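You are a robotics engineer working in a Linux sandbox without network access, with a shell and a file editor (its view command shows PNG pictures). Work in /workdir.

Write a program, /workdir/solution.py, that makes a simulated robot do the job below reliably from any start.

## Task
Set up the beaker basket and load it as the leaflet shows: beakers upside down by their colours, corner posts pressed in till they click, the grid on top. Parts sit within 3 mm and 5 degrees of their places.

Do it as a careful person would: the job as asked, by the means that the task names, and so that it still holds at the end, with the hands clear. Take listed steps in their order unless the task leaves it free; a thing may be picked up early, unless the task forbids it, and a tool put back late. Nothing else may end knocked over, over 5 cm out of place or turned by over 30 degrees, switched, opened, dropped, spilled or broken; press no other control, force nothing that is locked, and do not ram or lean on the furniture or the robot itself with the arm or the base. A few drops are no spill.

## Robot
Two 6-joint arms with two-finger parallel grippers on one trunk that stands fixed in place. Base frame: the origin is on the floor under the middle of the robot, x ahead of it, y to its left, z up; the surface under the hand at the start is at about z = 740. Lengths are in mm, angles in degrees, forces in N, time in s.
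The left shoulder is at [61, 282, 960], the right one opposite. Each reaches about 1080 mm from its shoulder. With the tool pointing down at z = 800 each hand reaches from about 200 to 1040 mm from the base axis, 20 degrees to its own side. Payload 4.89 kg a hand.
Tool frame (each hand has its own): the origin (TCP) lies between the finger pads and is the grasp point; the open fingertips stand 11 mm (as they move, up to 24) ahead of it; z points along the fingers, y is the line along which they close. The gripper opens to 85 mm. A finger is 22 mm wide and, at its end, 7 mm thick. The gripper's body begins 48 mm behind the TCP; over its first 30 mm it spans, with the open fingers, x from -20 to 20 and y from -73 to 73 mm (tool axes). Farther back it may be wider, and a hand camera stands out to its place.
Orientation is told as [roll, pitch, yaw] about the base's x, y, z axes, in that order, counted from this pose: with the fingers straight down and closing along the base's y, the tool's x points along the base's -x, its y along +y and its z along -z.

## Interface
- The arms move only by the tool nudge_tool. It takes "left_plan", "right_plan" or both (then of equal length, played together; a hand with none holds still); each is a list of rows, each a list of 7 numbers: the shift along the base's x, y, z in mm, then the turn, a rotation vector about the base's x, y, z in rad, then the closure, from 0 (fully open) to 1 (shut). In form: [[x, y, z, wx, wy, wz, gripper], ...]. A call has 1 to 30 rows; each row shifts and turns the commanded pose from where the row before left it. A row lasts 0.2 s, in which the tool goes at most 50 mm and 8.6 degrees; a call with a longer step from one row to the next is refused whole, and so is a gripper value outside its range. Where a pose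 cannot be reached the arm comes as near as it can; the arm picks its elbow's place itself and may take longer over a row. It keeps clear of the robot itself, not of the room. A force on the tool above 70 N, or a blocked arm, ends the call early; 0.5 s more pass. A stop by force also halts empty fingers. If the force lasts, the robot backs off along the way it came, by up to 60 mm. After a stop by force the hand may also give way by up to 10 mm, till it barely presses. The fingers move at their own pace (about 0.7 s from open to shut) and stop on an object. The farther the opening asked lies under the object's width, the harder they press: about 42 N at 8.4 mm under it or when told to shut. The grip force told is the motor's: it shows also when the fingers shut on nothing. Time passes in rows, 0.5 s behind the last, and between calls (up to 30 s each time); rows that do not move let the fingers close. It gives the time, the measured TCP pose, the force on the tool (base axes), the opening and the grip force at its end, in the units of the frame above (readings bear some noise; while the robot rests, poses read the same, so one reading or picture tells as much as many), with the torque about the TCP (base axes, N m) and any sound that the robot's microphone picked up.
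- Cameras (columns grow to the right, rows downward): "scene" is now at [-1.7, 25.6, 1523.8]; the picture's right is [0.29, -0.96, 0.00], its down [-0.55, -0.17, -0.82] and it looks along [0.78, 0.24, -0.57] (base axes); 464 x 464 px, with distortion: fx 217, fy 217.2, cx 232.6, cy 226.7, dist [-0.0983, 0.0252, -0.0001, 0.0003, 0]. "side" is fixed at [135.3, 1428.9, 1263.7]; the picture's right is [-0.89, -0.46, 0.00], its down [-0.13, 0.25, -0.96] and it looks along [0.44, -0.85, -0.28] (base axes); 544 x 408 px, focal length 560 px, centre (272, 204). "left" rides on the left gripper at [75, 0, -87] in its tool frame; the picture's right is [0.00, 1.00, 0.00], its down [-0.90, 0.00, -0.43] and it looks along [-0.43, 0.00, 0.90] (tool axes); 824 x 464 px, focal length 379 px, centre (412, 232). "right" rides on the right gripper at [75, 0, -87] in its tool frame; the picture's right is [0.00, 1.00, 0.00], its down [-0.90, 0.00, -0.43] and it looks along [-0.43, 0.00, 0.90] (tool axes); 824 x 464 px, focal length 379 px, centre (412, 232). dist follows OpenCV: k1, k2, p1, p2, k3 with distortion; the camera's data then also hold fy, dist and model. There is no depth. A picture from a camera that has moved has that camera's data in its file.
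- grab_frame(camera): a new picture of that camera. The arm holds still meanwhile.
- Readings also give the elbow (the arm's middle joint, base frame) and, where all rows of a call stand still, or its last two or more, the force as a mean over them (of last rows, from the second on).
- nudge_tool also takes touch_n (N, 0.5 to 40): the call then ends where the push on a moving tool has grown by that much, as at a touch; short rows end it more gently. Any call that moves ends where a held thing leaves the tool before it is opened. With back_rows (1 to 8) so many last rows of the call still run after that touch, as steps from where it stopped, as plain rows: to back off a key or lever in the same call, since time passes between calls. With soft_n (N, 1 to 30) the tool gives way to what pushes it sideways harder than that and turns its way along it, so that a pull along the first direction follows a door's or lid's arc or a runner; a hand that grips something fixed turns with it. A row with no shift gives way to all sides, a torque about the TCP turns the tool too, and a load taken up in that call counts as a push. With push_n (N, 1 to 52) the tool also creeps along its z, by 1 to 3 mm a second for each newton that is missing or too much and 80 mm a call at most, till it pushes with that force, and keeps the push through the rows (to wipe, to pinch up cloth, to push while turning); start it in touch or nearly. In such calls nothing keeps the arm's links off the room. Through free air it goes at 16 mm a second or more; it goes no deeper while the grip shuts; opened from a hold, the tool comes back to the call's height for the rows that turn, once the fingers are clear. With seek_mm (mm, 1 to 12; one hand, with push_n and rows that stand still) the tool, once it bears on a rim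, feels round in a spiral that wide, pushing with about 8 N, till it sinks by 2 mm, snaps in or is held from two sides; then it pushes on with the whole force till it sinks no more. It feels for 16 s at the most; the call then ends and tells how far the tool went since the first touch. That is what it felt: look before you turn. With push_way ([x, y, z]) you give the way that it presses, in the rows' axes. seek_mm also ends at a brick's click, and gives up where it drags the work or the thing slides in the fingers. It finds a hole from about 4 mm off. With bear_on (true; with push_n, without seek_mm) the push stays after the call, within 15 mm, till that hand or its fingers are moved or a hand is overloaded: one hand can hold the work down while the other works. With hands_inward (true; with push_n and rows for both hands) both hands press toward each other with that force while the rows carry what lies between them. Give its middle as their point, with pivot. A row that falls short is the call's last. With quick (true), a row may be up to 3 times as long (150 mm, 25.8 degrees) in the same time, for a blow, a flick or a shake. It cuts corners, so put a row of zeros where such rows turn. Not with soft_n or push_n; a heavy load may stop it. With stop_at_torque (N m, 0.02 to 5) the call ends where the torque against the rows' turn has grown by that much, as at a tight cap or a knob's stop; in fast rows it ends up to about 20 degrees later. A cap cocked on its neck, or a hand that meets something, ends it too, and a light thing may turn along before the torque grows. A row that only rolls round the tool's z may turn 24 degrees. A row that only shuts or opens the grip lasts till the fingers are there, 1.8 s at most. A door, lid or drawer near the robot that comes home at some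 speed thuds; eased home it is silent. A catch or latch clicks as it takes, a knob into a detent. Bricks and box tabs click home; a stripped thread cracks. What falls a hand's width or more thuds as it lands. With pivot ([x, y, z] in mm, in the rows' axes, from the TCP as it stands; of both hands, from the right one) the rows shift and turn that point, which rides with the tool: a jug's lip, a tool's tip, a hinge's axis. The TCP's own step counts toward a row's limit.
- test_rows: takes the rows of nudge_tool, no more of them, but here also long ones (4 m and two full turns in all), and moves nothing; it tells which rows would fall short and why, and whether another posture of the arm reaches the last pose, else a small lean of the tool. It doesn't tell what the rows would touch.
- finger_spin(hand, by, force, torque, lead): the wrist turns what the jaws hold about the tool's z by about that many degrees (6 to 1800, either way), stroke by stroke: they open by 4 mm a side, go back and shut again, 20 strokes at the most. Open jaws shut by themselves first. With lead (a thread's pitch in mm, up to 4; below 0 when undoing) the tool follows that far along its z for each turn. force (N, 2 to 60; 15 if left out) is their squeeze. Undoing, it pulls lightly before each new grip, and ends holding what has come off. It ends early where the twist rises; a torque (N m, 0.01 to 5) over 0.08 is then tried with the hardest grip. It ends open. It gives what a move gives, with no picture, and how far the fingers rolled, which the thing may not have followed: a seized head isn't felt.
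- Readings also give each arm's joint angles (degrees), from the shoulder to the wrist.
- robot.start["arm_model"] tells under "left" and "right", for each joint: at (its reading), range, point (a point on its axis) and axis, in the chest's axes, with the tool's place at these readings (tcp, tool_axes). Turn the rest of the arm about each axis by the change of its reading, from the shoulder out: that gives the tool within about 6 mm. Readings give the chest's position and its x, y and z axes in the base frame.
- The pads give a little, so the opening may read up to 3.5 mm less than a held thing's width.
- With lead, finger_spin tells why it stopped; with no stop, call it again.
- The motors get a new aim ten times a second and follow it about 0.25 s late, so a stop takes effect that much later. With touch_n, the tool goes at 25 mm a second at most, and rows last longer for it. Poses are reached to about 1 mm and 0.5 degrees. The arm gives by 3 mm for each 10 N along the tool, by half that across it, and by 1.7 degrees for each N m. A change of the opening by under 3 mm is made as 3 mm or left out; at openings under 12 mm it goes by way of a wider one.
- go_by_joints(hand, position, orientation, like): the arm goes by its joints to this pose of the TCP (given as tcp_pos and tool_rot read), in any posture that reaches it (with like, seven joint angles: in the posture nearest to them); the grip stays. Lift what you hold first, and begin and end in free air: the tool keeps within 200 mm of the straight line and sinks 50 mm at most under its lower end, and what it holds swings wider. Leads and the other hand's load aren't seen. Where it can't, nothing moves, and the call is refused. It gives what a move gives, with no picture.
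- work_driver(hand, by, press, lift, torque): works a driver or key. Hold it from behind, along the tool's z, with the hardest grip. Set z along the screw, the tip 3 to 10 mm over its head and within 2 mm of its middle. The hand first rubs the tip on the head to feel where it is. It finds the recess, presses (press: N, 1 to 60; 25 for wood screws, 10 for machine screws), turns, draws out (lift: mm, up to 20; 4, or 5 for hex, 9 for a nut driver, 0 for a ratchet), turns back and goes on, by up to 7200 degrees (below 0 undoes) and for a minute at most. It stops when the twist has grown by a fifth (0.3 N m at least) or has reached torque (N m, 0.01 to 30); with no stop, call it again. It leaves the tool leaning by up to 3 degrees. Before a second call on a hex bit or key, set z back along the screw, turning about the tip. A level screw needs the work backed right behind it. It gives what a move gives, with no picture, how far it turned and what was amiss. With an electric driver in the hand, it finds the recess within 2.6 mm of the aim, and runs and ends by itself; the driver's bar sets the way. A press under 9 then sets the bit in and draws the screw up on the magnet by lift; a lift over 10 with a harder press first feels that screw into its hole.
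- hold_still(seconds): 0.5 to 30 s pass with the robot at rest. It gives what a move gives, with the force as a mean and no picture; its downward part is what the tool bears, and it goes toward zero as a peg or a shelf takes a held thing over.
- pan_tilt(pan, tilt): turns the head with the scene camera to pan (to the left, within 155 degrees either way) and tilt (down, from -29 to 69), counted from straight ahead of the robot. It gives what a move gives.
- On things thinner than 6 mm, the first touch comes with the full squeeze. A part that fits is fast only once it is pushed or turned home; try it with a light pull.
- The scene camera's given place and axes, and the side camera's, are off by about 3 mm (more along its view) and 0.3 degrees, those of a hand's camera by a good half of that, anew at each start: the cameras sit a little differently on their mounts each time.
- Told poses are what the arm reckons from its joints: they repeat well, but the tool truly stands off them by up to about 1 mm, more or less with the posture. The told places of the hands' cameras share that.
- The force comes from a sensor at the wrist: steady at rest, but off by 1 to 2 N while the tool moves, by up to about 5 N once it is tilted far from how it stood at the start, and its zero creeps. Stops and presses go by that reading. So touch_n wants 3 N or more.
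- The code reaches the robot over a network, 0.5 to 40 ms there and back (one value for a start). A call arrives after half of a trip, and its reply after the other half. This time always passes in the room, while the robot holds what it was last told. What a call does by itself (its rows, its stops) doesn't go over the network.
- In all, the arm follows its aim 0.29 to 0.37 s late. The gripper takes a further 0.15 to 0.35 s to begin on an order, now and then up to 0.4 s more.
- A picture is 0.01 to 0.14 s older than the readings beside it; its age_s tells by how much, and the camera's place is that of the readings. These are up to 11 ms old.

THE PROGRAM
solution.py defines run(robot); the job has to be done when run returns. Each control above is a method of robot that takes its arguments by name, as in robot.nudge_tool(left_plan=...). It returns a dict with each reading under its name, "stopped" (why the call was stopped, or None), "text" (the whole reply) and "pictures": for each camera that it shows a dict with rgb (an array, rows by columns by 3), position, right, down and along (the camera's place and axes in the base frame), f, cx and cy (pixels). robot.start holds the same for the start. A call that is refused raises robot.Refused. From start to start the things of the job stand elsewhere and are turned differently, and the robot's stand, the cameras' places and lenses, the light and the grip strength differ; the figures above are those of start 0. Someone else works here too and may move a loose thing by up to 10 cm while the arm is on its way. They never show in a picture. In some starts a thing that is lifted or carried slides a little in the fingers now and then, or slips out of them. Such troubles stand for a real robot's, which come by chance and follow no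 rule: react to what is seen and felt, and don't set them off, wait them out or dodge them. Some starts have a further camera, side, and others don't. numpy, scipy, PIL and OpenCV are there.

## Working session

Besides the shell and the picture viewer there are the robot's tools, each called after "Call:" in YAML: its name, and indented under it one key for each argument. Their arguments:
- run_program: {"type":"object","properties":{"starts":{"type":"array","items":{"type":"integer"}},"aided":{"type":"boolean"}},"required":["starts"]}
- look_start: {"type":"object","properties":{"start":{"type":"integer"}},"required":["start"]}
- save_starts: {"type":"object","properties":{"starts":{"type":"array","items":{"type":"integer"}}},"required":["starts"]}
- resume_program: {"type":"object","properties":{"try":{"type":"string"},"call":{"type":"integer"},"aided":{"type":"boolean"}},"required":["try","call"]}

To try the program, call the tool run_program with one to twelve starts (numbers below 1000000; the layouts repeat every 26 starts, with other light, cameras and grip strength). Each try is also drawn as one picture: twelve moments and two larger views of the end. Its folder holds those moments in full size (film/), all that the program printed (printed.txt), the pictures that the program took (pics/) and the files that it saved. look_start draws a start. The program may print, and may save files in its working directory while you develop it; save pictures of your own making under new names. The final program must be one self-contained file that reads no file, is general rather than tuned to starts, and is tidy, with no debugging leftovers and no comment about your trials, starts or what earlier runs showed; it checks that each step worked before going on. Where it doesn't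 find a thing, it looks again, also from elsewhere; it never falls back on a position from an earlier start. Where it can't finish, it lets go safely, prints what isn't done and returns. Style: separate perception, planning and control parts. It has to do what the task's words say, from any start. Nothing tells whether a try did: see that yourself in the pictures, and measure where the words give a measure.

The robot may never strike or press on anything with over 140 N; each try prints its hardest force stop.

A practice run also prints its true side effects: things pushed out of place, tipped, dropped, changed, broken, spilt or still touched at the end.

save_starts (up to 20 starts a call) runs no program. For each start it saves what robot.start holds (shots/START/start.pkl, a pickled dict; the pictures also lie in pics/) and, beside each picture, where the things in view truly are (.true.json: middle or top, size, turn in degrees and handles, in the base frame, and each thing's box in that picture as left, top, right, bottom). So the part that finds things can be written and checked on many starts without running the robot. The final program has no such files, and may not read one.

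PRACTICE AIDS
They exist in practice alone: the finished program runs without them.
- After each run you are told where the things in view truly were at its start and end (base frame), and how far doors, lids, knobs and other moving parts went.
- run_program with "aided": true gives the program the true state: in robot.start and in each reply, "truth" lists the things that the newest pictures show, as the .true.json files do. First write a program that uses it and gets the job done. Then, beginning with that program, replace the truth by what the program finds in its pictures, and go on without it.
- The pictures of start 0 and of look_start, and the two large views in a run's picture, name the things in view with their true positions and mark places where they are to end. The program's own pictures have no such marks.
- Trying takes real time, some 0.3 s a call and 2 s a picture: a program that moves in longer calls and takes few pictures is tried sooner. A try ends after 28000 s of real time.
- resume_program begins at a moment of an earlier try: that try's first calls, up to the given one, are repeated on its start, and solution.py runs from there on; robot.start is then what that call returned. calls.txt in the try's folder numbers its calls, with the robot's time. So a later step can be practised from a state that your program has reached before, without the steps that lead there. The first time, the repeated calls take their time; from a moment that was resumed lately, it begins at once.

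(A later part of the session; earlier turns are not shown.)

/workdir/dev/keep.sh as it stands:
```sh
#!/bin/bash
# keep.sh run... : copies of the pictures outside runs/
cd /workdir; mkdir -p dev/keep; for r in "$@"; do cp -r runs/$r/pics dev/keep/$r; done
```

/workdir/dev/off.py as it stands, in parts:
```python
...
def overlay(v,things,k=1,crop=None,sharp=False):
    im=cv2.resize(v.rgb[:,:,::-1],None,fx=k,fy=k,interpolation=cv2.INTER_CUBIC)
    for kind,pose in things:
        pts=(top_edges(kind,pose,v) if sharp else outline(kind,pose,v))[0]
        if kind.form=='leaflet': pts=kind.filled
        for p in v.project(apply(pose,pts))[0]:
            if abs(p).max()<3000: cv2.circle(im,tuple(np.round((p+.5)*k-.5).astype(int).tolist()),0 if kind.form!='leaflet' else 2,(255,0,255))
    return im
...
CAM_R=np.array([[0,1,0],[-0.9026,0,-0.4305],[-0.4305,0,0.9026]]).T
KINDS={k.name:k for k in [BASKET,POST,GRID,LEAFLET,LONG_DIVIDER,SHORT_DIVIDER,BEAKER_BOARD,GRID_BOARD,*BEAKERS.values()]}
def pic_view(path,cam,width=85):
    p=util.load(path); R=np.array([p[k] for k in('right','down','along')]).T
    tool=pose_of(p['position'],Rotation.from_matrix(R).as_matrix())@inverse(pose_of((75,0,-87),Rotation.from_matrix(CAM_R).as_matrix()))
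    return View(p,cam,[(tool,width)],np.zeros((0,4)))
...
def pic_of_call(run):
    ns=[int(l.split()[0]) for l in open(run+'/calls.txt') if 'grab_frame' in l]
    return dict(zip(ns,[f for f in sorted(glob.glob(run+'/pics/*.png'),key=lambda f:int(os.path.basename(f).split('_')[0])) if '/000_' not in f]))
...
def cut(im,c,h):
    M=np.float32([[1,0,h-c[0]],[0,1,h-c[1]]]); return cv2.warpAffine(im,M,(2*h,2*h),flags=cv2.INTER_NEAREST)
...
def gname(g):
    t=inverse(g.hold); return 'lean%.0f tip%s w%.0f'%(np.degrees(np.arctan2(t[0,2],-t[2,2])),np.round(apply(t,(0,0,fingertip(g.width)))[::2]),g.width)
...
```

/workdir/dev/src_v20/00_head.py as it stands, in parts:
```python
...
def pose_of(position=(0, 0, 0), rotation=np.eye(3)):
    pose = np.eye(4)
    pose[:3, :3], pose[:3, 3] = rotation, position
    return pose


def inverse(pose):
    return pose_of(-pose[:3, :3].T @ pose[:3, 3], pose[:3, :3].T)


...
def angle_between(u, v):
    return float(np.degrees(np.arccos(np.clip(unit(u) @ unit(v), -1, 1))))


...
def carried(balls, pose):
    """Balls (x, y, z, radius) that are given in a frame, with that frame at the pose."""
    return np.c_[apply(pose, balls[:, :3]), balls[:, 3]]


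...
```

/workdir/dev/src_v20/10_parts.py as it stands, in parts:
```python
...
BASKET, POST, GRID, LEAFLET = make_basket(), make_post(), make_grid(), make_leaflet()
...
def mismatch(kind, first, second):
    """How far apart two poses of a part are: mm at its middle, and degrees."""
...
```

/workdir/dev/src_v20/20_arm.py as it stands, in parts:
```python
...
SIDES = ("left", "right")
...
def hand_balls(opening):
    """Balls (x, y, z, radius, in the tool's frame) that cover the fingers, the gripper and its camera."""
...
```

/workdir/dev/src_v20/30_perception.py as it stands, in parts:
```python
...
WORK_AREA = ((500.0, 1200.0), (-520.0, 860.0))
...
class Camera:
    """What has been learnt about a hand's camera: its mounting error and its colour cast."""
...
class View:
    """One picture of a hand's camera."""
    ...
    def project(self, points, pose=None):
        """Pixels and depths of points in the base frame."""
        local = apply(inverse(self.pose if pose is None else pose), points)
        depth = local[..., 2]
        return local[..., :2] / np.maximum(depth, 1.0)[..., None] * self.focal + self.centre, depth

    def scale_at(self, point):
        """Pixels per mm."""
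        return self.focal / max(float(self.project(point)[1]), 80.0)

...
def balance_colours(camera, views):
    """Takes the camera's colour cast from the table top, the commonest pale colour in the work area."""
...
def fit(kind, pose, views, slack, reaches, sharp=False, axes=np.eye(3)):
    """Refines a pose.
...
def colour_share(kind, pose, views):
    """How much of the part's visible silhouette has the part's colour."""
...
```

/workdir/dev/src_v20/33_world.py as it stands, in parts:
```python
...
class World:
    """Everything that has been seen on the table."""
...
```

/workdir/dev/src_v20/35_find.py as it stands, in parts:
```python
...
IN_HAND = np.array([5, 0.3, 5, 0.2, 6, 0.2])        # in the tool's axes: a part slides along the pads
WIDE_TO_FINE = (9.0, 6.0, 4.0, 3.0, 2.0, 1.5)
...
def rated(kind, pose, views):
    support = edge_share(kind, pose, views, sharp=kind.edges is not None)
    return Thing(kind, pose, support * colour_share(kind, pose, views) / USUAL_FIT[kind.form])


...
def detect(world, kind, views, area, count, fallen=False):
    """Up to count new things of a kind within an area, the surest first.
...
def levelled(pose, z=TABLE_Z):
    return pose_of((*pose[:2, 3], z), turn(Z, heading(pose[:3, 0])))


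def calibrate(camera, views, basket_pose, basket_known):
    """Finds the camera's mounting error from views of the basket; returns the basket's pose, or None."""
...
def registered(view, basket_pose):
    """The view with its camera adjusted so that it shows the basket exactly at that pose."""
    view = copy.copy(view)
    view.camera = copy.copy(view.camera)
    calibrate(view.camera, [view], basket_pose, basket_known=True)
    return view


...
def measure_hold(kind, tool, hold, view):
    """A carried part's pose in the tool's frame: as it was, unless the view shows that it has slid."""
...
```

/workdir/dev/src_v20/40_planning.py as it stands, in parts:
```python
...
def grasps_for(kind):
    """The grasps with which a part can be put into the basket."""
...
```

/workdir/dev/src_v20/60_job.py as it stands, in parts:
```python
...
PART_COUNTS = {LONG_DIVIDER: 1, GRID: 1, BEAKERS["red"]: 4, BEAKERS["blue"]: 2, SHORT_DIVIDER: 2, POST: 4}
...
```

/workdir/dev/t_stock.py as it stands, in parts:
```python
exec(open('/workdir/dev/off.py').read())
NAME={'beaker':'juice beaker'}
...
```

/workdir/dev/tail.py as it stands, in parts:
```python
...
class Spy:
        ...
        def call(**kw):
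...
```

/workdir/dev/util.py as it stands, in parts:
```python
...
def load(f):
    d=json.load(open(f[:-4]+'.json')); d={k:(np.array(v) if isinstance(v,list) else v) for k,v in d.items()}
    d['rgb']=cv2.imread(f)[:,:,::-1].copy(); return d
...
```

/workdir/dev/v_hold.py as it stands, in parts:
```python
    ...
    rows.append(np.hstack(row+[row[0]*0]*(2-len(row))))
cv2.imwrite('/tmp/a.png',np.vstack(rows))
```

```bash
cd /workdir; ls runs/020_start115 | head; ls runs/020_start115/pics | wc -l; rm -rf dev/keep/019_start81; dev/keep.sh 020_start102 2>&1; head -c 1200 runs/020_start115/calls.txt; echo; grep -n -i "stop\|thud\|left the" runs/020_start115/calls.txt | grep -v -i touch | head -20 | cut -c1-250
```

```text
calls.txt
film
film.png
pics
printed.txt
solution.py
812
1 2.1 s nudge_tool
2 4.4 s nudge_tool
3 4.4 s grab_frame
4 7.0 s nudge_tool
5 7.0 s grab_frame
6 9.1 s nudge_tool
7 9.1 s grab_frame
8 11.4 s nudge_tool
9 11.5 s grab_frame
10 14.6 s nudge_tool
11 16.5 s nudge_tool
12 16.5 s grab_frame
13 19.0 s nudge_tool
14 19.0 s grab_frame
15 21.5 s nudge_tool
16 21.6 s grab_frame
17 23.7 s nudge_tool
18 23.7 s grab_frame
19 26.6 s nudge_tool
20 26.6 s grab_frame
21 30.7 s nudge_tool
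22 30.8 s grab_frame
23 35.2 s nudge_tool
24 35.2 s grab_frame
25 37.9 s nudge_tool
26 37.9 s grab_frame
27 40.6 s nudge_tool
28 40.7 s grab_frame
29 42.7 s nudge_tool
30 42.8 s grab_frame
31 45.3 s nudge_tool
32 45.3 s grab_frame
33 48.0 s nudge_tool
34 48.0 s grab_frame
35 52.5 s nudge_tool
36 58.3 s nudge_tool
37 58.3 s grab_frame
38 60.6 s nudge_tool
39 60.6 s grab_frame
40 62.9 s nudge_tool
41 63.0 s grab_frame
42 83.5 s nudge_tool
43 86.0 s nudge_tool
44 86.0 s grab_frame
45 90.0 s nudge_tool
46 90.0 s grab_frame
47 91.9 s nudge_tool
48 93.4 s nudge_tool
49 93.4 s grab_frame
50 96.3 s nudge_tool
51 98.2 s nudge_tool
52 99.6 s nudge_tool
53 101.3 s nudge_tool
54 104.8 s nudge_tool
55 109.7 s nudge_tool
56 109.8 s grab_frame
57 109.8 s grab_frame
58 111.5 s nud
```

View /workdir/runs/020_start115/film.png

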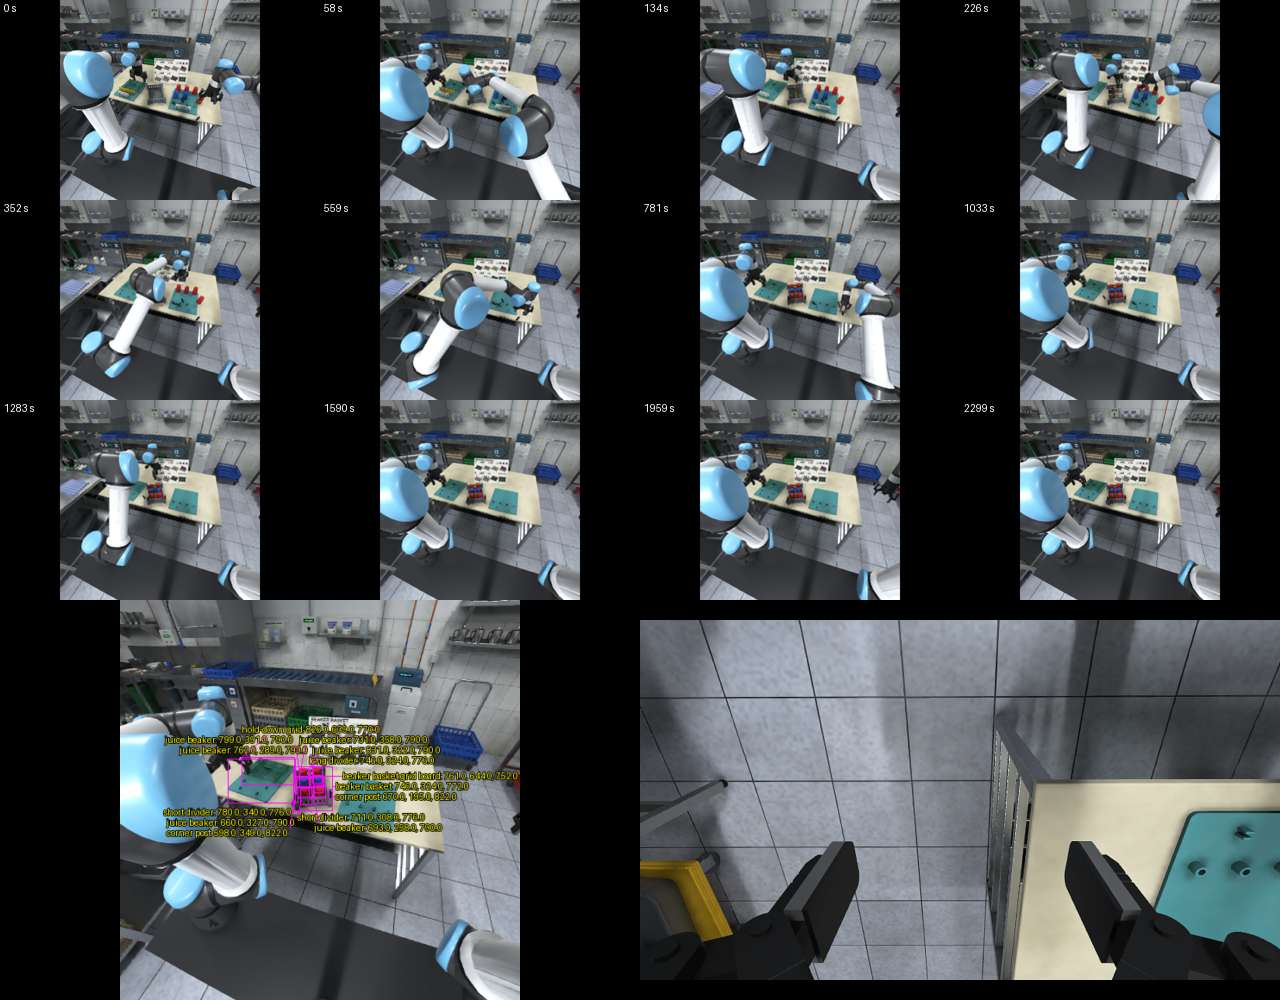

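```bash
cd /workdir && cat > dev/v_seq.py <<'EOF'
exec(open('/workdir/dev/off.py').read())
# run lo hi [scale]: montage of the pictures of these calls (works for clean builds)
run='/workdir/runs/'+sys.argv[1]; lo,hi=int(sys.argv[2]),int(sys.argv[3]); k=float(sys.argv[4]) if len(sys.argv)>4 else .3
R=[]
for n,f in pic_of_call(run).items():
    if lo<=n<=hi:
        p=util.load(f); Rm=np.array([p[x] for x in('right','down','along')]).T
        tool=pose_of(p['position'],Rm)@inverse(pose_of((75,0,-87),CAM_R))
        if k==0: print(n,f[-9:-8],tool[:3,3].round(0).astype(int).tolist(),end='; '); continue
        im=cv2.resize(p['rgb'][:,:,::-1],None,fx=k,fy=k,interpolation=cv2.INTER_AREA); cv2.putText(im,'%d %s'%(n,'L' if 'left' in f[-10:] else 'R'),(3,14),0,.5,(0,255,255),2); R.append(im)
if R:
    c=int(1500/R[0].shape[1]); R+=[R[0]*0]*(-len(R)%c); cv2.imwrite('/tmp/a.png',np.vstack([np.hstack(R[i:i+c]) for i in range(0,len(R),c)]))
EOF
python3 dev/v_seq.py 020_start115 262 400 0.3
```

```text
(no output)
```

View /tmp/a.png

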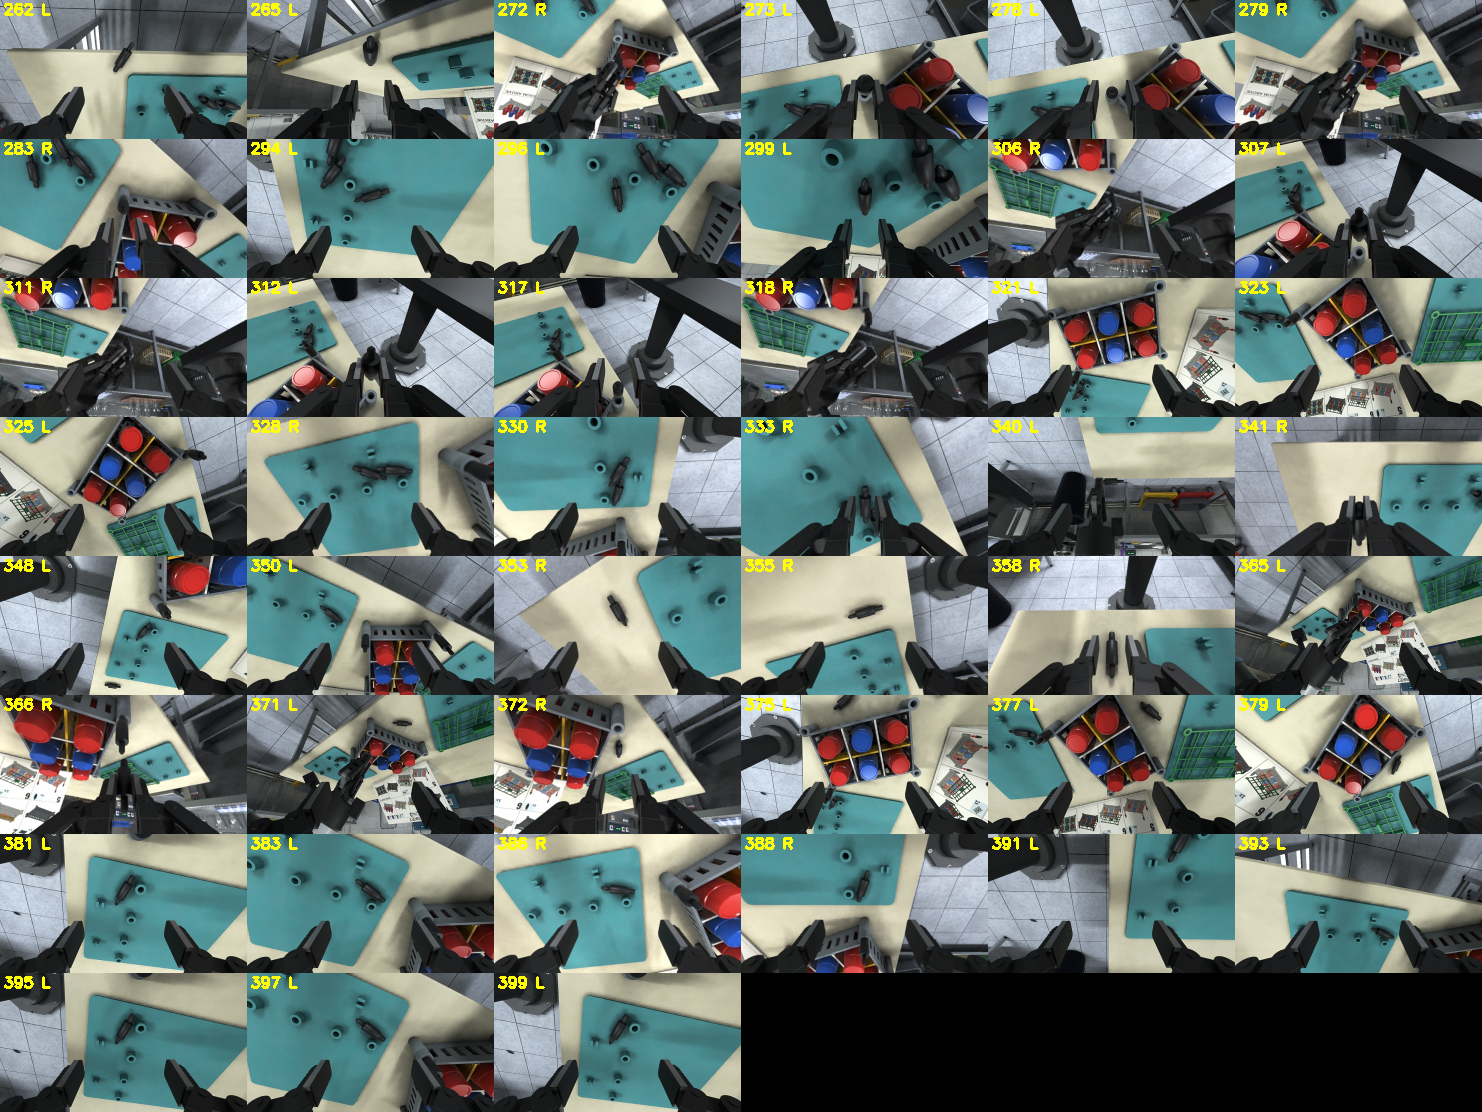

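```bash
cd /workdir && mkdir -p dev/keep/020_start115 && cat > dev/v_pt.py <<'EOF'
exec(open('/workdir/dev/off.py').read())
# run x y z halfwidth call...: crops about a point (works for clean builds)
run='/workdir/runs/'+sys.argv[1]; p=np.array(sys.argv[2:5],float); hw=float(sys.argv[5]); P=pic_of_call(run); R=[]
for n in map(int,sys.argv[6:]):
    v=pic_view(P[n],Camera()); k=min(7,170/(hw*v.scale_at(p)))
    im=cut(overlay(v,[],k),v.project(p)[0]*k,170); im=(255*(im/255.)**.75).astype(np.uint8); cv2.putText(im,str(n),(3,18),0,.6,(0,255,255),2); R.append(im)
R+=[R[0]*0]*(-len(R)%4); cv2.imwrite('/tmp/a.png',np.vstack([np.hstack(R[i:i+4]) for i in range(0,len(R),4)]))
EOF
python3 - <<'EOF'
import shutil
exec(open('/workdir/dev/off.py').read())
for n,f in pic_of_call('/workdir/runs/020_start115').items():
    if n<=41 or 255<n<560:
        for g in (f,f[:-4]+'.json'): shutil.copy(g,'/workdir/dev/keep/020_start115/')
EOF
python3 dev/v_pt.py 020_start115 598 349 822 60 311 312 317 318 321 323 325 350 365 366 371 372
```

```text
(no output)
```

View /tmp/a.png

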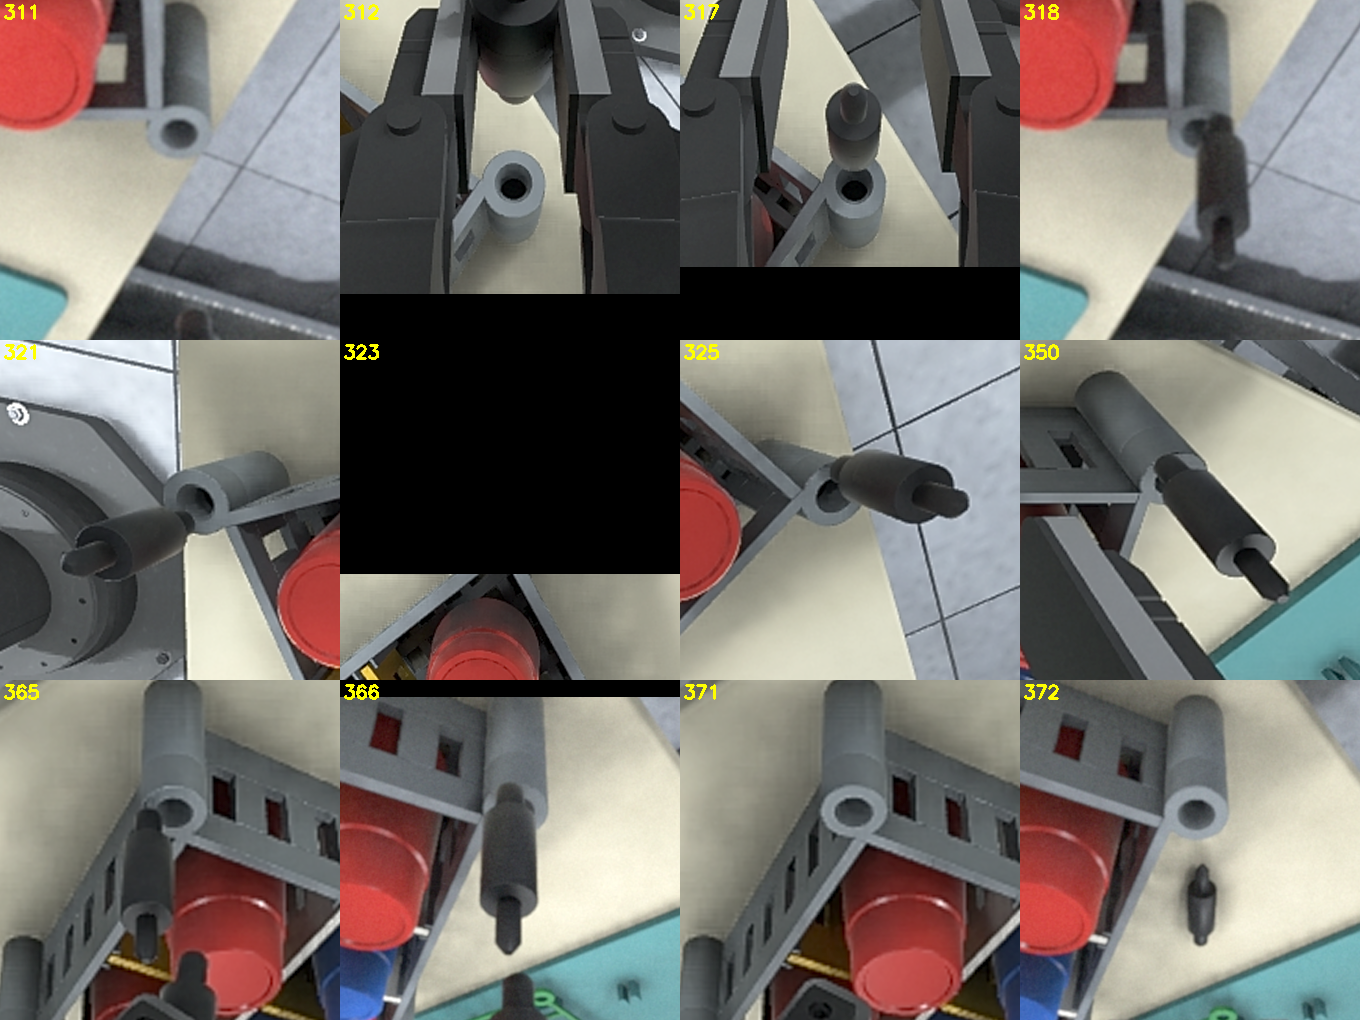

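```bash
cd /workdir && python3 dev/v_seq.py 020_start115 296 318 0; python3 dev/v_seq.py 020_start115 358 372 0; cat > /tmp/t.py <<'EOF'
exec(open('/workdir/dev/off.py').read())
run='/workdir/runs/020_start115'; P=pic_of_call(run); R=[]
def tool_of(n):
    p=util.load(P[n]); Rm=np.array([p[x] for x in('right','down','along')]).T
    return pose_of(p['position'],Rotation.from_matrix(Rm).as_matrix())@inverse(pose_of((75,0,-87),Rotation.from_matrix(CAM_R).as_matrix()))
for a,b in ((306,307),(311,312),(365,366)):
    t=tool_of(b); lean=angle_between(t[:3,2],-Z); print('\n',b,t[:3,3],t[:3,2],t[:3,1],lean)
    g=min(grasps_for(POST),key=lambda g:angle_between((t@g.hold)[:3,2],Z)); print(gname(g),(t@g.hold)[:3,3],(t@g.hold)[:3,2])
    col=[]
    for n in (a,b):
        v=pic_view(P[n],Camera()); p=(t@g.hold)[:3,3]; k=220/(60*v.scale_at(p)) if n==a else 1.5
        im=cut(overlay(v,[(POST,t@g.hold)],k),v.project(p)[0]*k,220); col.append((255*(im/255.)**.7).astype(np.uint8))
    R.append(np.vstack(col))
cv2.imwrite('/tmp/a.png',np.hstack(R))
EOF
python3 /tmp/t.py
```

```text
296 _ [736, 23, 872]; 299 _ [733, 20, 818]; 306 r [633, 271, 1004]; 307 _ [608, 367, 916]; 311 r [633, 270, 1005]; 312 _ [604, 360, 934]; 317 _ [603, 358, 931]; 318 r [633, 270, 1005]; 358 r [665, -186, 806]; 365 _ [486, 435, 1047]; 366 r [586, 338, 925]; 371 _ [486, 435, 1047]; 372 r [586, 338, 924]; 
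 307 [608.48 366.79 915.96] [-0.45 -0.77 -0.46] [-0.86  0.5   0.  ] 62.846476927076026
lean-63 tip[-2. -2.] w18 [598.77 350.1  906.76] [ 0. -0.  1.]

 312 [604.28 359.81 933.65] [-0.44 -0.75 -0.49] [-0.86  0.5   0.  ] 60.737820602026275
lean-63 tip[-2. -2.] w18 [594.72 343.44 923.74] [-0.02 -0.04  1.  ]

 366 [586.   338.15 924.58] [ 0.39  0.44 -0.81] [-0.74  0.67  0.  ] 35.88692767139909
lean36 tip[-1. -2.] w18 [596.58 349.89 906.77] [0. 0. 1.]
```

View /tmp/a.png

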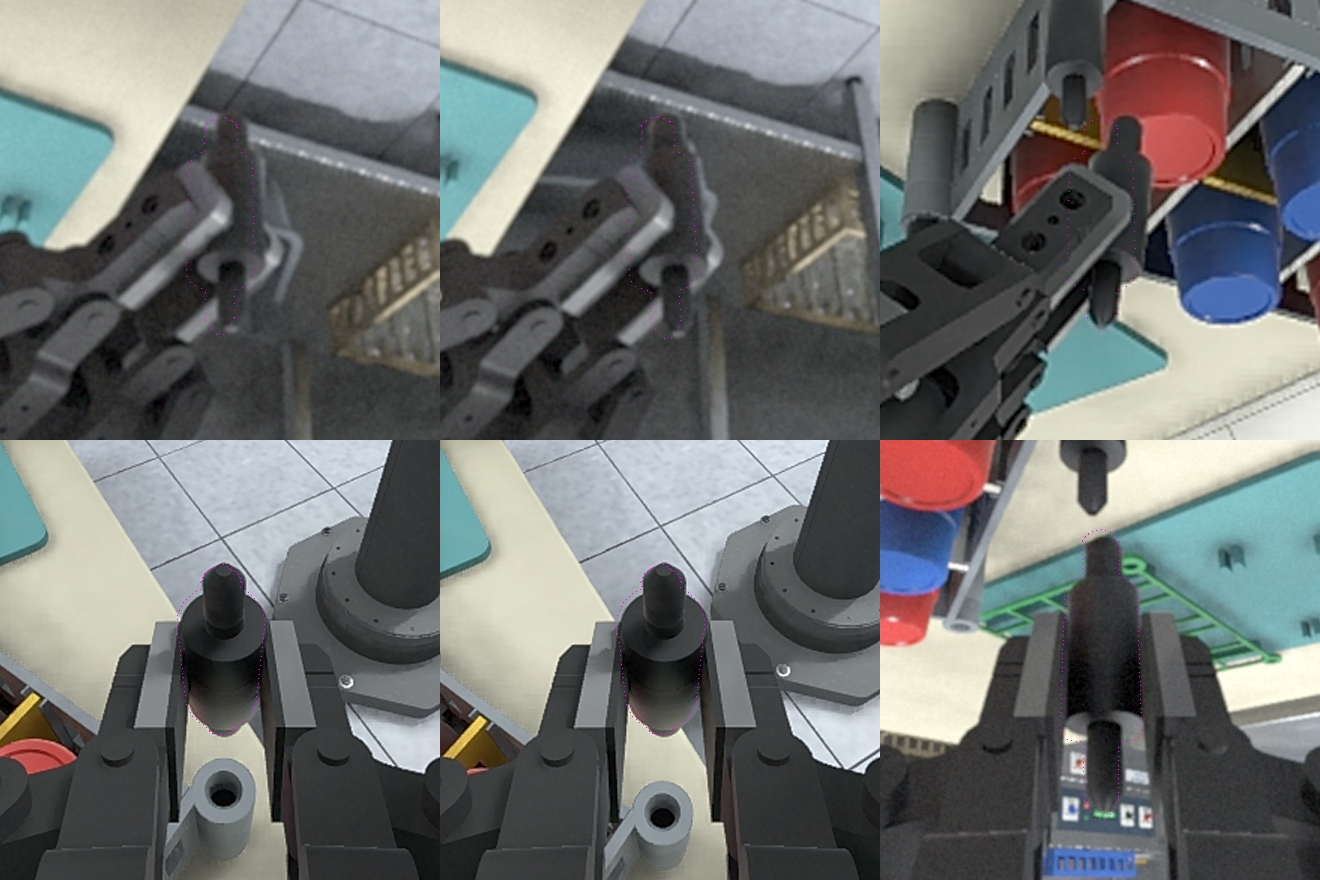

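```bash
cd /workdir && python3 dev/v_seq.py 020_start102 385 401 0; python3 dev/v_pt.py 020_start102 836 103 765 130 $(grep grab runs/020_start102/calls.txt | tail -6 | head -4 | cut -d' ' -f1); cat dev/t_hold.py; cat dev/t_mc.py
```

```text
386 _ [822, 225, 986]; 389 r [860, -118, 972]; 391 r [779, -191, 967]; 393 r [853, -167, 994]; 395 r [885, -207, 971]; 398 _ [834, 113, 892]; 400 _ [826, 97, 892]; exec(open('/workdir/dev/off.py').read())
def terr(n,kind,pose):
    name={'beaker':'juice beaker','basket':'beaker basket'}.get(kind.form,kind.name)
    c=apply(pose,{'basket':(0,0,32),'grid':(0,0,13.5)}.get(kind.form,kind.middle))
    t=min([t for t in n['truth'] if t['name']==name],key=lambda t:np.linalg.norm(t['centre']-c))
    return t['centre']-c, t['tilt']-angle_between(pose[:3,2],Z)
out=[]
for arg in sys.argv[1:]:
    r,last=arg.split(':'); run='/workdir/runs/'+r
    for l in open(run+'/printed.txt'):
        p=l.split()
        if len(p)>3 and p[1]=='measure_hold' and p[2]=='2' and int(p[0])<int(last):
            V,w,n=views_before(run,int(p[0]),2); V=V[::-1]
            side,kn,hold,tool=n['load']; kind=KINDS[kn]
            b=examine(w,BASKET,w.basket.pose,V,[w.basket]); w.move_basket(b.pose); R=registered(V[1],w.basket.pose)
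            eb=terr(n,BASKET,b.pose)[0]; res=[]
            for pose in (tool@hold,)+tuple(fit(kind,tool@hold,vs,IN_HAND,(12.0,)+WIDE_TO_FINE,axes=tool[:3,:3]) for vs in ([V[0],R],[R],[V[1]])):
                e,t=terr(n,kind,pose); res+=[np.hypot(*(e-eb)[:2]),e[2],abs(t)]
            print(r[-2:],p[0],kind.form.ljust(7),'bq%.2f'%b.quality,' | '.join('%.1f %4.1f %.1f'%tuple(res[i:i+3]) for i in (0,3,6,9)),'q %.2f %.2f'%(rated(kind,tool@hold,[R]).quality,rated(kind,pose,[V[1]]).quality),'view %.0f'%angle_between(np.abs((V[1].pose[:3,3]-tool[:3,3])@tool[:3,:3]),Y),flush=True)
exec(open('/workdir/dev/off.py').read())
# random post poses -> is there a move?
run='/workdir/runs/'+sys.argv[1]; call=int(sys.argv[2]); n=int(sys.argv[3])
N=[x for x in notes_of(run)[:-1] if x['n']<=call][-1]; w=world_of(N); w.table=N['table']
w.things=[t for t in w.things if t.placed or t.kind is not POST]
pl=Planner(w); rng=np.random.default_rng(int(sys.argv[4]) if len(sys.argv)>4 else 0); B=w.of_kind(BEAKER_BOARD)[0]
res={}
while sum(res.values())<n:
    p=apply(B.pose,(rng.uniform(-130,130),rng.uniform(-150,-50),0)); yaw=rng.uniform(0,360)
    pose=pose_of(p,turn(Z,yaw)@turn(Y,90)); g=w.ground(apply(pose,part_balls(POST)[:,:3]))
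    if np.ptp(g)>0: continue
    pose[2,3]=g[0]+9.05
    if w.clearance(carried(part_balls(POST),pose))<0 or w.inset(p[None])[0]<30: continue
    t=Thing(POST,pose); w.things.append(t); t0=time.time()
    if os.environ.get('FULL'):
        m=pl.transfer([t],seats_of(w,POST)[:1]); k='none' if m is None else 'direct' if m.seat else 'relay'
    else:
        k='direct' if pl.stances(POST,pose,[t]) else 'spare' if pl.stances(POST,pose,[t],itertools.product(SIDES,spare_grasps(POST))) else 'none'
    res[k]=res.get(k,0)+1
    if k=='none': print(np.round(apply(inverse(B.pose),p)[:2]),round(wrap(yaw-heading(B.pose[:3,0]))),'%.1fs'%(time.time()-t0),'basket %.0f'%w.basket.distance_to(pose[None,:3,3])[0],flush=True)
    w.things.remove(t)
print(res)
```

View /tmp/a.png

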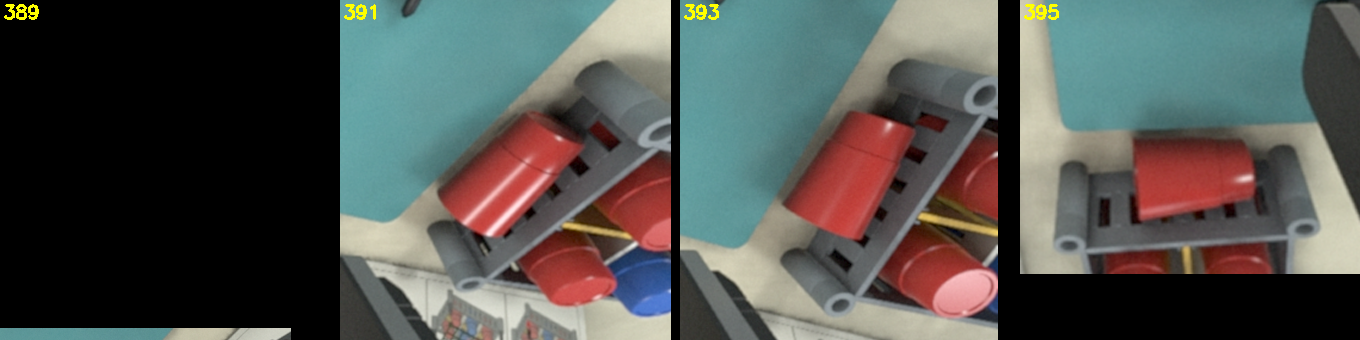

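```bash
cd /workdir && export OMP_NUM_THREADS=1 && cat > dev/pairs.py <<'EOF'
exec(open('/workdir/dev/off.py').read())
# extracts the (own, side) picture pairs of line_up from clean runs -> dev/keep/pairs_<run>.pkl
def tool_of(p):
    Rm=np.array([p[x] for x in('right','down','along')]).T
    return pose_of(p['position'],Rotation.from_matrix(Rm).as_matrix())@inverse(pose_of((75,0,-87),Rotation.from_matrix(CAM_R).as_matrix()))
for r in sys.argv[1:]:
    run='/workdir/runs/'+r; P=pic_of_call(run); ns=sorted(P); side=lambda n:'left' if 'left' in P[n][-10:] else 'right'
    cams={s:Camera() for s in SIDES}; V={n:pic_view(P[n],cams[side(n)]) for n in ns[:19]}
    for s in SIDES: balance_colours(cams[s],[V[n] for n in ns[:9] if side(n)==s])
    b=detect(World(),BASKET,[V[n] for n in ns[:9] if side(n)=='left'],WORK_AREA,1)[0].pose
    for s in SIDES: b=levelled(calibrate(cams[s],[V[n] for n in ns[10:19] if side(n)==s],b,s=='right'))
    out=[]
    for n in ns:
        if n+1 in P and n-5 not in P and n<620:
            p,q=util.load(P[n]),util.load(P[n+1]); t=tool_of(q); best=None
            for kind in PART_COUNTS:
                G=grasps_for(kind); a=[angle_between((t@g.hold)[:3,2],Z) for g in G]
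                for g in [g for g,x in zip(G,a) if x<min(a)+.5 and x<8]:
                    v=View(q,cams[side(n+1)],[(t,g.width)],np.zeros((0,4))); u=View(p,cams[side(n)],[(t,g.width),(tool_of(p),85)],carried(hand_balls(round(g.width)),t))
                    c=colour_share(kind,t@g.hold,[v])+colour_share(kind,t@g.hold,[u])+rated(kind,t@g.hold,[u]).quality+rated(kind,t@g.hold,[v]).quality
                    if best is None or c>best[0]: best=(c,kind.name,g.hold,g.width)
            if best and best[0]>1.0:
                for x in (p,q): x['rgb']=cv2.imencode('.png',x['rgb'])[1]
                out.append(dict(tag=r[9:]+':%d'%n,own=q,side=p,tool=t,other=tool_of(p),kind=best[1],hold=best[2],width=best[3],basket=b,cams=[(cams[side(m)].correction,cams[side(m)].cast) for m in (n+1,n)]))
    pickle.dump(out,open('/workdir/dev/keep/pairs_%s.pkl'%r,'wb')); print(r,len(out),flush=True)
EOF
(python3 dev/pairs.py 020_start{115,117,96,97,98,99} & python3 dev/pairs.py 020_start{100,101,102,103,104,105}; wait) 2>&1 | tr '\n' ' '
cat >> dev/off.py <<'EOF'
def pairs(pattern='*'):
    for f in sorted(glob.glob('/workdir/dev/keep/pairs_%s.pkl'%pattern)):
        for d in pickle.load(open(f,'rb')):
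            V=[]
            for key,(corr,cast),balls in zip(('own','side'),d['cams'],(carried(hand_balls(85),d['other']),carried(hand_balls(round(d['width'])),d['tool']))):
                c=Camera(); c.correction,c.cast=corr,cast
                V.append(View(dict(d[key],rgb=cv2.imdecode(d[key]['rgb'],1)),c,[(d['tool'],d['width']),(d['other'],85)],balls))
            yield d,KINDS[d['kind']],V[0],registered(V[1],d['basket'])
EOF
cat > /tmp/t.py <<'EOF'
exec(open('/workdir/dev/off.py').read())
S={}
for d,kind,own,side in pairs():
    t=d['tool']; P=[t@d['hold']]+[fit(kind,t@d['hold'],vs,IN_HAND,(14.0,)+WIDE_TO_FINE,axes=t[:3,:3]) for vs in ([side],[own,side])]
    Q=[[rated(kind,p,[v]).quality for v in (own,side)] for p in P]; S.setdefault(kind.name,[]).append(Q[0])
    D=[mismatch(kind,P[0],p) for p in P]
    if max(D[1][0],D[2][0])>2.5 or min(Q[0])<.4: print(d['tag'],kind.name[:5],'| %.2f %.2f'%tuple(Q[0]),*['| %.1f %.0f: %.2f %.2f'%(*D[i],*Q[i]) for i in (1,2)],'ACC'*(measure_hold(kind,t,d['hold'],side) is not d['hold']))
for k,q in S.items(): print(k,len(q),np.percentile(q,[10,50],axis=0).T.ravel())
EOF
python3 /tmp/t.py
```

```text
020_start100 14 020_start115 13 020_start117 15 020_start101 16 020_start102 8 020_start96 15 020_start103 14 020_start97 15 020_start104 14 020_start98 15 020_start105 14 020_start99 16 100:135 blue  | 1.04 0.80 | 2.3 1: 1.09 1.05 | 2.6 0: 1.09 1.00 ACC
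100:157 blue  | 0.92 0.96 | 2.6 1: 0.94 1.01 | 3.2 0: 0.95 0.99 ACC
100:179 red b | 0.94 0.85 | 3.0 1: 1.02 1.09 | 3.7 2: 1.05 1.03 
100:201 red b | 1.01 0.83 | 3.4 1: 0.91 1.07 | 3.9 2: 1.06 0.89 ACC
100:223 red b | 1.03 0.78 | 3.4 1: 1.05 1.09 | 3.0 0: 1.07 1.08 ACC
100:393 corne | 0.78 0.09 | 3.5 3: 0.94 0.86 | 2.4 4: 1.04 0.91 ACC
101:135 blue  | 1.01 1.01 | 3.3 0: 1.05 1.09 | 3.9 2: 1.08 0.80 
101:179 blue  | 0.97 1.01 | 1.5 0: 0.96 1.01 | 2.6 0: 1.02 1.01 ACC
101:223 red b | 1.03 0.94 | 3.1 1: 1.06 1.09 | 3.5 0: 1.08 0.99 
101:274 corne | 0.37 0.00 | 5.9 2: 0.36 0.03 | 4.9 9: 0.60 0.00 
101:347 corne | 0.69 0.00 | 5.1 5: 1.14 1.11 | 4.6 8: 1.30 1.10 ACC
101:410 corne | 0.04 0.00 | 0.0 0: 0.04 0.00 | 6.8 5: 0.62 0.02 
101:545 corne | 0.76 0.14 | 3.8 1: 0.66 0.84 | 3.7 0: 0.88 0.54 ACC
102:57 long  | 1.22 0.85 | 2.9 0: 1.21 1.06 | 2.5 0: 1.40 1.09 ACC
102:135 blue  | 0.95 0.92 | 2.7 0: 0.96 1.00 | 1.4 0: 0.98 0.97 ACC
102:204 red b | 1.08 0.84 | 2.8 1: 1.10 0.96 | 1.9 1: 1.09 0.79 ACC
103:57 long  | 1.20 0.32 | 5.0 0: 1.29 1.14 | 4.7 0: 1.40 1.13 ACC
103:136 red b | 1.02 1.02 | 1.0 0: 0.98 0.99 | 3.0 2: 1.07 0.96 
103:158 blue  | 0.99 1.03 | 1.8 0: 0.95 1.05 | 3.0 0: 1.04 1.05 
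103:180 red b | 0.98 1.04 | 1.0 0: 0.94 0.99 | 3.6 3: 0.99 0.80 
103:202 red b | 1.04 1.04 | 1.3 0: 1.01 1.00 | 2.5 0: 1.07 1.03 
103:276 corne | 0.75 0.92 | 0.7 0: 0.27 0.90 | 2.9 1: 1.05 0.94 
103:325 corne | 0.23 0.81 | 0.5 0: 0.24 0.88 | 5.8 1: 0.94 0.10 
103:431 corne | 1.12 0.35 | 1.3 0: 1.16 0.29 | 1.2 1: 1.19 0.29 
104:141 blue  | 1.05 0.81 | 2.7 1: 1.06 1.05 | 3.1 0: 1.09 0.90 ACC
104:163 blue  | 1.00 0.82 | 2.1 1: 1.05 1.00 | 3.0 1: 1.04 0.81 ACC
104:185 red b | 1.05 0.77 | 0.5 0: 1.05 0.80 | 2.8 1: 1.07 0.86 
104:207 red b | 1.05 0.65 | 4.5 1: 0.83 0.89 | 4.7 3: 1.07 0.80 ACC
104:251 red b | 0.98 0.60 | 4.3 1: 0.99 0.81 | 2.6 1: 1.01 0.82 ACC
104:311 corne | 0.92 0.81 | 1.4 0: 0.51 0.87 | 2.5 0: 1.05 0.80 
105:201 red b | 1.05 0.65 | 2.8 1: 1.07 0.95 | 3.2 1: 1.08 0.92 ACC
105:413 corne | 1.04 0.07 | 3.9 2: 0.69 0.58 | 2.3 2: 1.14 0.28 ACC
115:56 long  | 1.25 1.01 | 2.9 0: 1.28 1.11 | 2.4 0: 1.38 1.05 ACC
115:156 blue  | 1.01 0.85 | 1.8 0: 1.05 0.86 | 2.8 1: 1.06 0.83 ACC
115:222 red b | 0.66 1.03 | 1.6 0: 0.66 1.00 | 3.2 1: 0.79 1.00 
115:244 red b | 0.98 0.67 | 2.9 1: 1.03 0.95 | 4.4 1: 1.03 0.94 ACC
115:272 corne | 0.89 0.80 | 4.9 2: 0.88 0.89 | 4.4 4: 1.02 0.70 ACC
115:306 corne | 0.82 0.37 | 1.5 0: 0.94 0.37 | 1.8 1: 0.84 0.26 ACC
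115:365 corne | 0.60 0.29 | 2.6 6: 0.81 0.90 | 2.5 6: 0.85 0.86 ACC
117:85 short | 0.92 1.20 | 2.7 0: 0.95 1.21 | 2.3 0: 1.03 1.22 ACC
117:281 corne | 1.06 0.65 | 2.7 0: 0.95 0.98 | 2.3 0: 1.18 1.05 ACC
117:313 corne | 0.00 0.04 | 2.7 2: 0.07 0.36 | 10.9 12: 0.91 0.03 ACC
117:333 corne | 0.88 0.45 | 1.5 0: 0.76 0.45 | 4.3 6: 0.87 0.27 
117:384 corne | 0.83 0.25 | 3.2 0: 0.68 1.22 | 1.4 5: 1.20 0.73 ACC
117:438 corne | 0.77 0.07 | 5.3 1: 0.34 1.14 | 3.2 5: 1.07 0.80 ACC
96:107 short | 1.13 0.38 | 5.8 4: 1.23 1.19 | 5.5 4: 1.29 1.16 ACC
96:210 blue  | 1.06 0.97 | 2.7 1: 1.08 1.04 | 1.8 0: 1.06 1.07 ACC
96:282 red b | 0.95 0.87 | 2.6 1: 0.88 1.05 | 1.7 1: 0.96 1.05 ACC
96:311 corne | 0.93 0.32 | 0.6 0: 0.95 0.27 | 2.3 0: 1.04 0.25 
96:425 corne | 0.00 0.00 | 0.0 0: 0.00 0.00 | 3.3 2: 0.00 0.24 
96:483 hold- | 1.17 0.63 | 2.7 1: 1.12 1.05 | 1.8 0: 1.18 1.04 ACC
97:162 blue  | 1.00 1.04 | 2.8 1: 1.01 1.08 | 1.6 0: 1.03 1.04 ACC
97:184 red b | 1.05 0.54 | 3.0 0: 1.03 0.93 | 2.4 0: 1.07 0.90 ACC
97:228 red b | 1.01 0.83 | 0.2 1: 1.02 0.87 | 2.7 1: 1.07 0.85 
97:250 red b | 1.05 0.90 | 1.2 0: 1.07 0.88 | 2.7 1: 1.10 0.86 
97:338 corne | 1.33 1.15 | 1.0 1: 1.33 1.20 | 3.7 0: 1.36 0.69 
97:390 corne | 0.74 0.07 | 2.8 5: 1.24 1.09 | 2.5 7: 1.29 1.12 ACC
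97:556 hold- | 1.06 0.83 | 2.8 0: 1.16 1.15 | 2.6 0: 1.22 1.16 ACC
98:90 short | 1.22 0.92 | 2.5 0: 1.24 1.12 | 1.3 1: 1.34 1.00 
98:164 red b | 1.06 1.04 | 0.7 1: 1.05 0.98 | 2.7 0: 1.10 1.04 
98:260 red b | 1.06 0.93 | 2.8 1: 1.09 1.08 | 2.2 0: 1.08 1.06 
98:289 corne | 0.76 0.01 | 0.0 0: 0.76 0.01 | 4.4 9: 0.69 0.00 
98:309 corne | 1.28 1.18 | 0.9 0: 1.32 1.13 | 3.2 1: 1.34 0.87 
98:395 corne | 1.22 1.08 | 0.9 0: 1.27 1.11 | 3.3 1: 1.36 0.50 
98:463 corne | 1.26 1.07 | 2.0 0: 1.30 0.91 | 3.4 1: 1.32 0.74 
98:502 hold- | 1.00 1.04 | 1.6 0: 1.14 1.13 | 2.8 0: 1.19 1.01 
99:57 long  | 1.15 1.05 | 2.9 0: 1.18 1.18 | 2.6 0: 1.34 1.17 ACC
99:158 blue  | 0.93 1.01 | 2.9 0: 0.93 1.07 | 2.1 0: 0.97 1.05 ACC
99:229 red b | 1.04 0.79 | 3.4 1: 1.06 1.06 | 2.8 1: 1.09 1.03 ACC
99:273 red b | 0.96 0.96 | 1.3 1: 0.99 1.01 | 2.8 1: 1.02 1.05 ACC
99:308 corne | 0.91 0.21 | 3.1 2: 0.92 0.87 | 3.6 1: 0.91 0.89 ACC
99:372 corne | 0.00 0.00 | 7.0 1: 0.21 0.19 | 11.2 12: 0.77 0.00 
99:425 corne | 0.00 0.00 | 8.7 1: 0.25 0.07 | 13.0 11: 0.76 0.05 
long divider 12 [1.15 1.23 0.76 1.05]
short divider 24 [1.03 1.21 0.86 1.13]
blue beaker 24 [0.92 1.   0.82 0.97]
red beaker 48 [0.97 1.04 0.74 0.95]
corner post 51 [0.23 0.89 0.   0.71]
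hold-down grid 10 [1.05 1.16 0.68 0.93]
```

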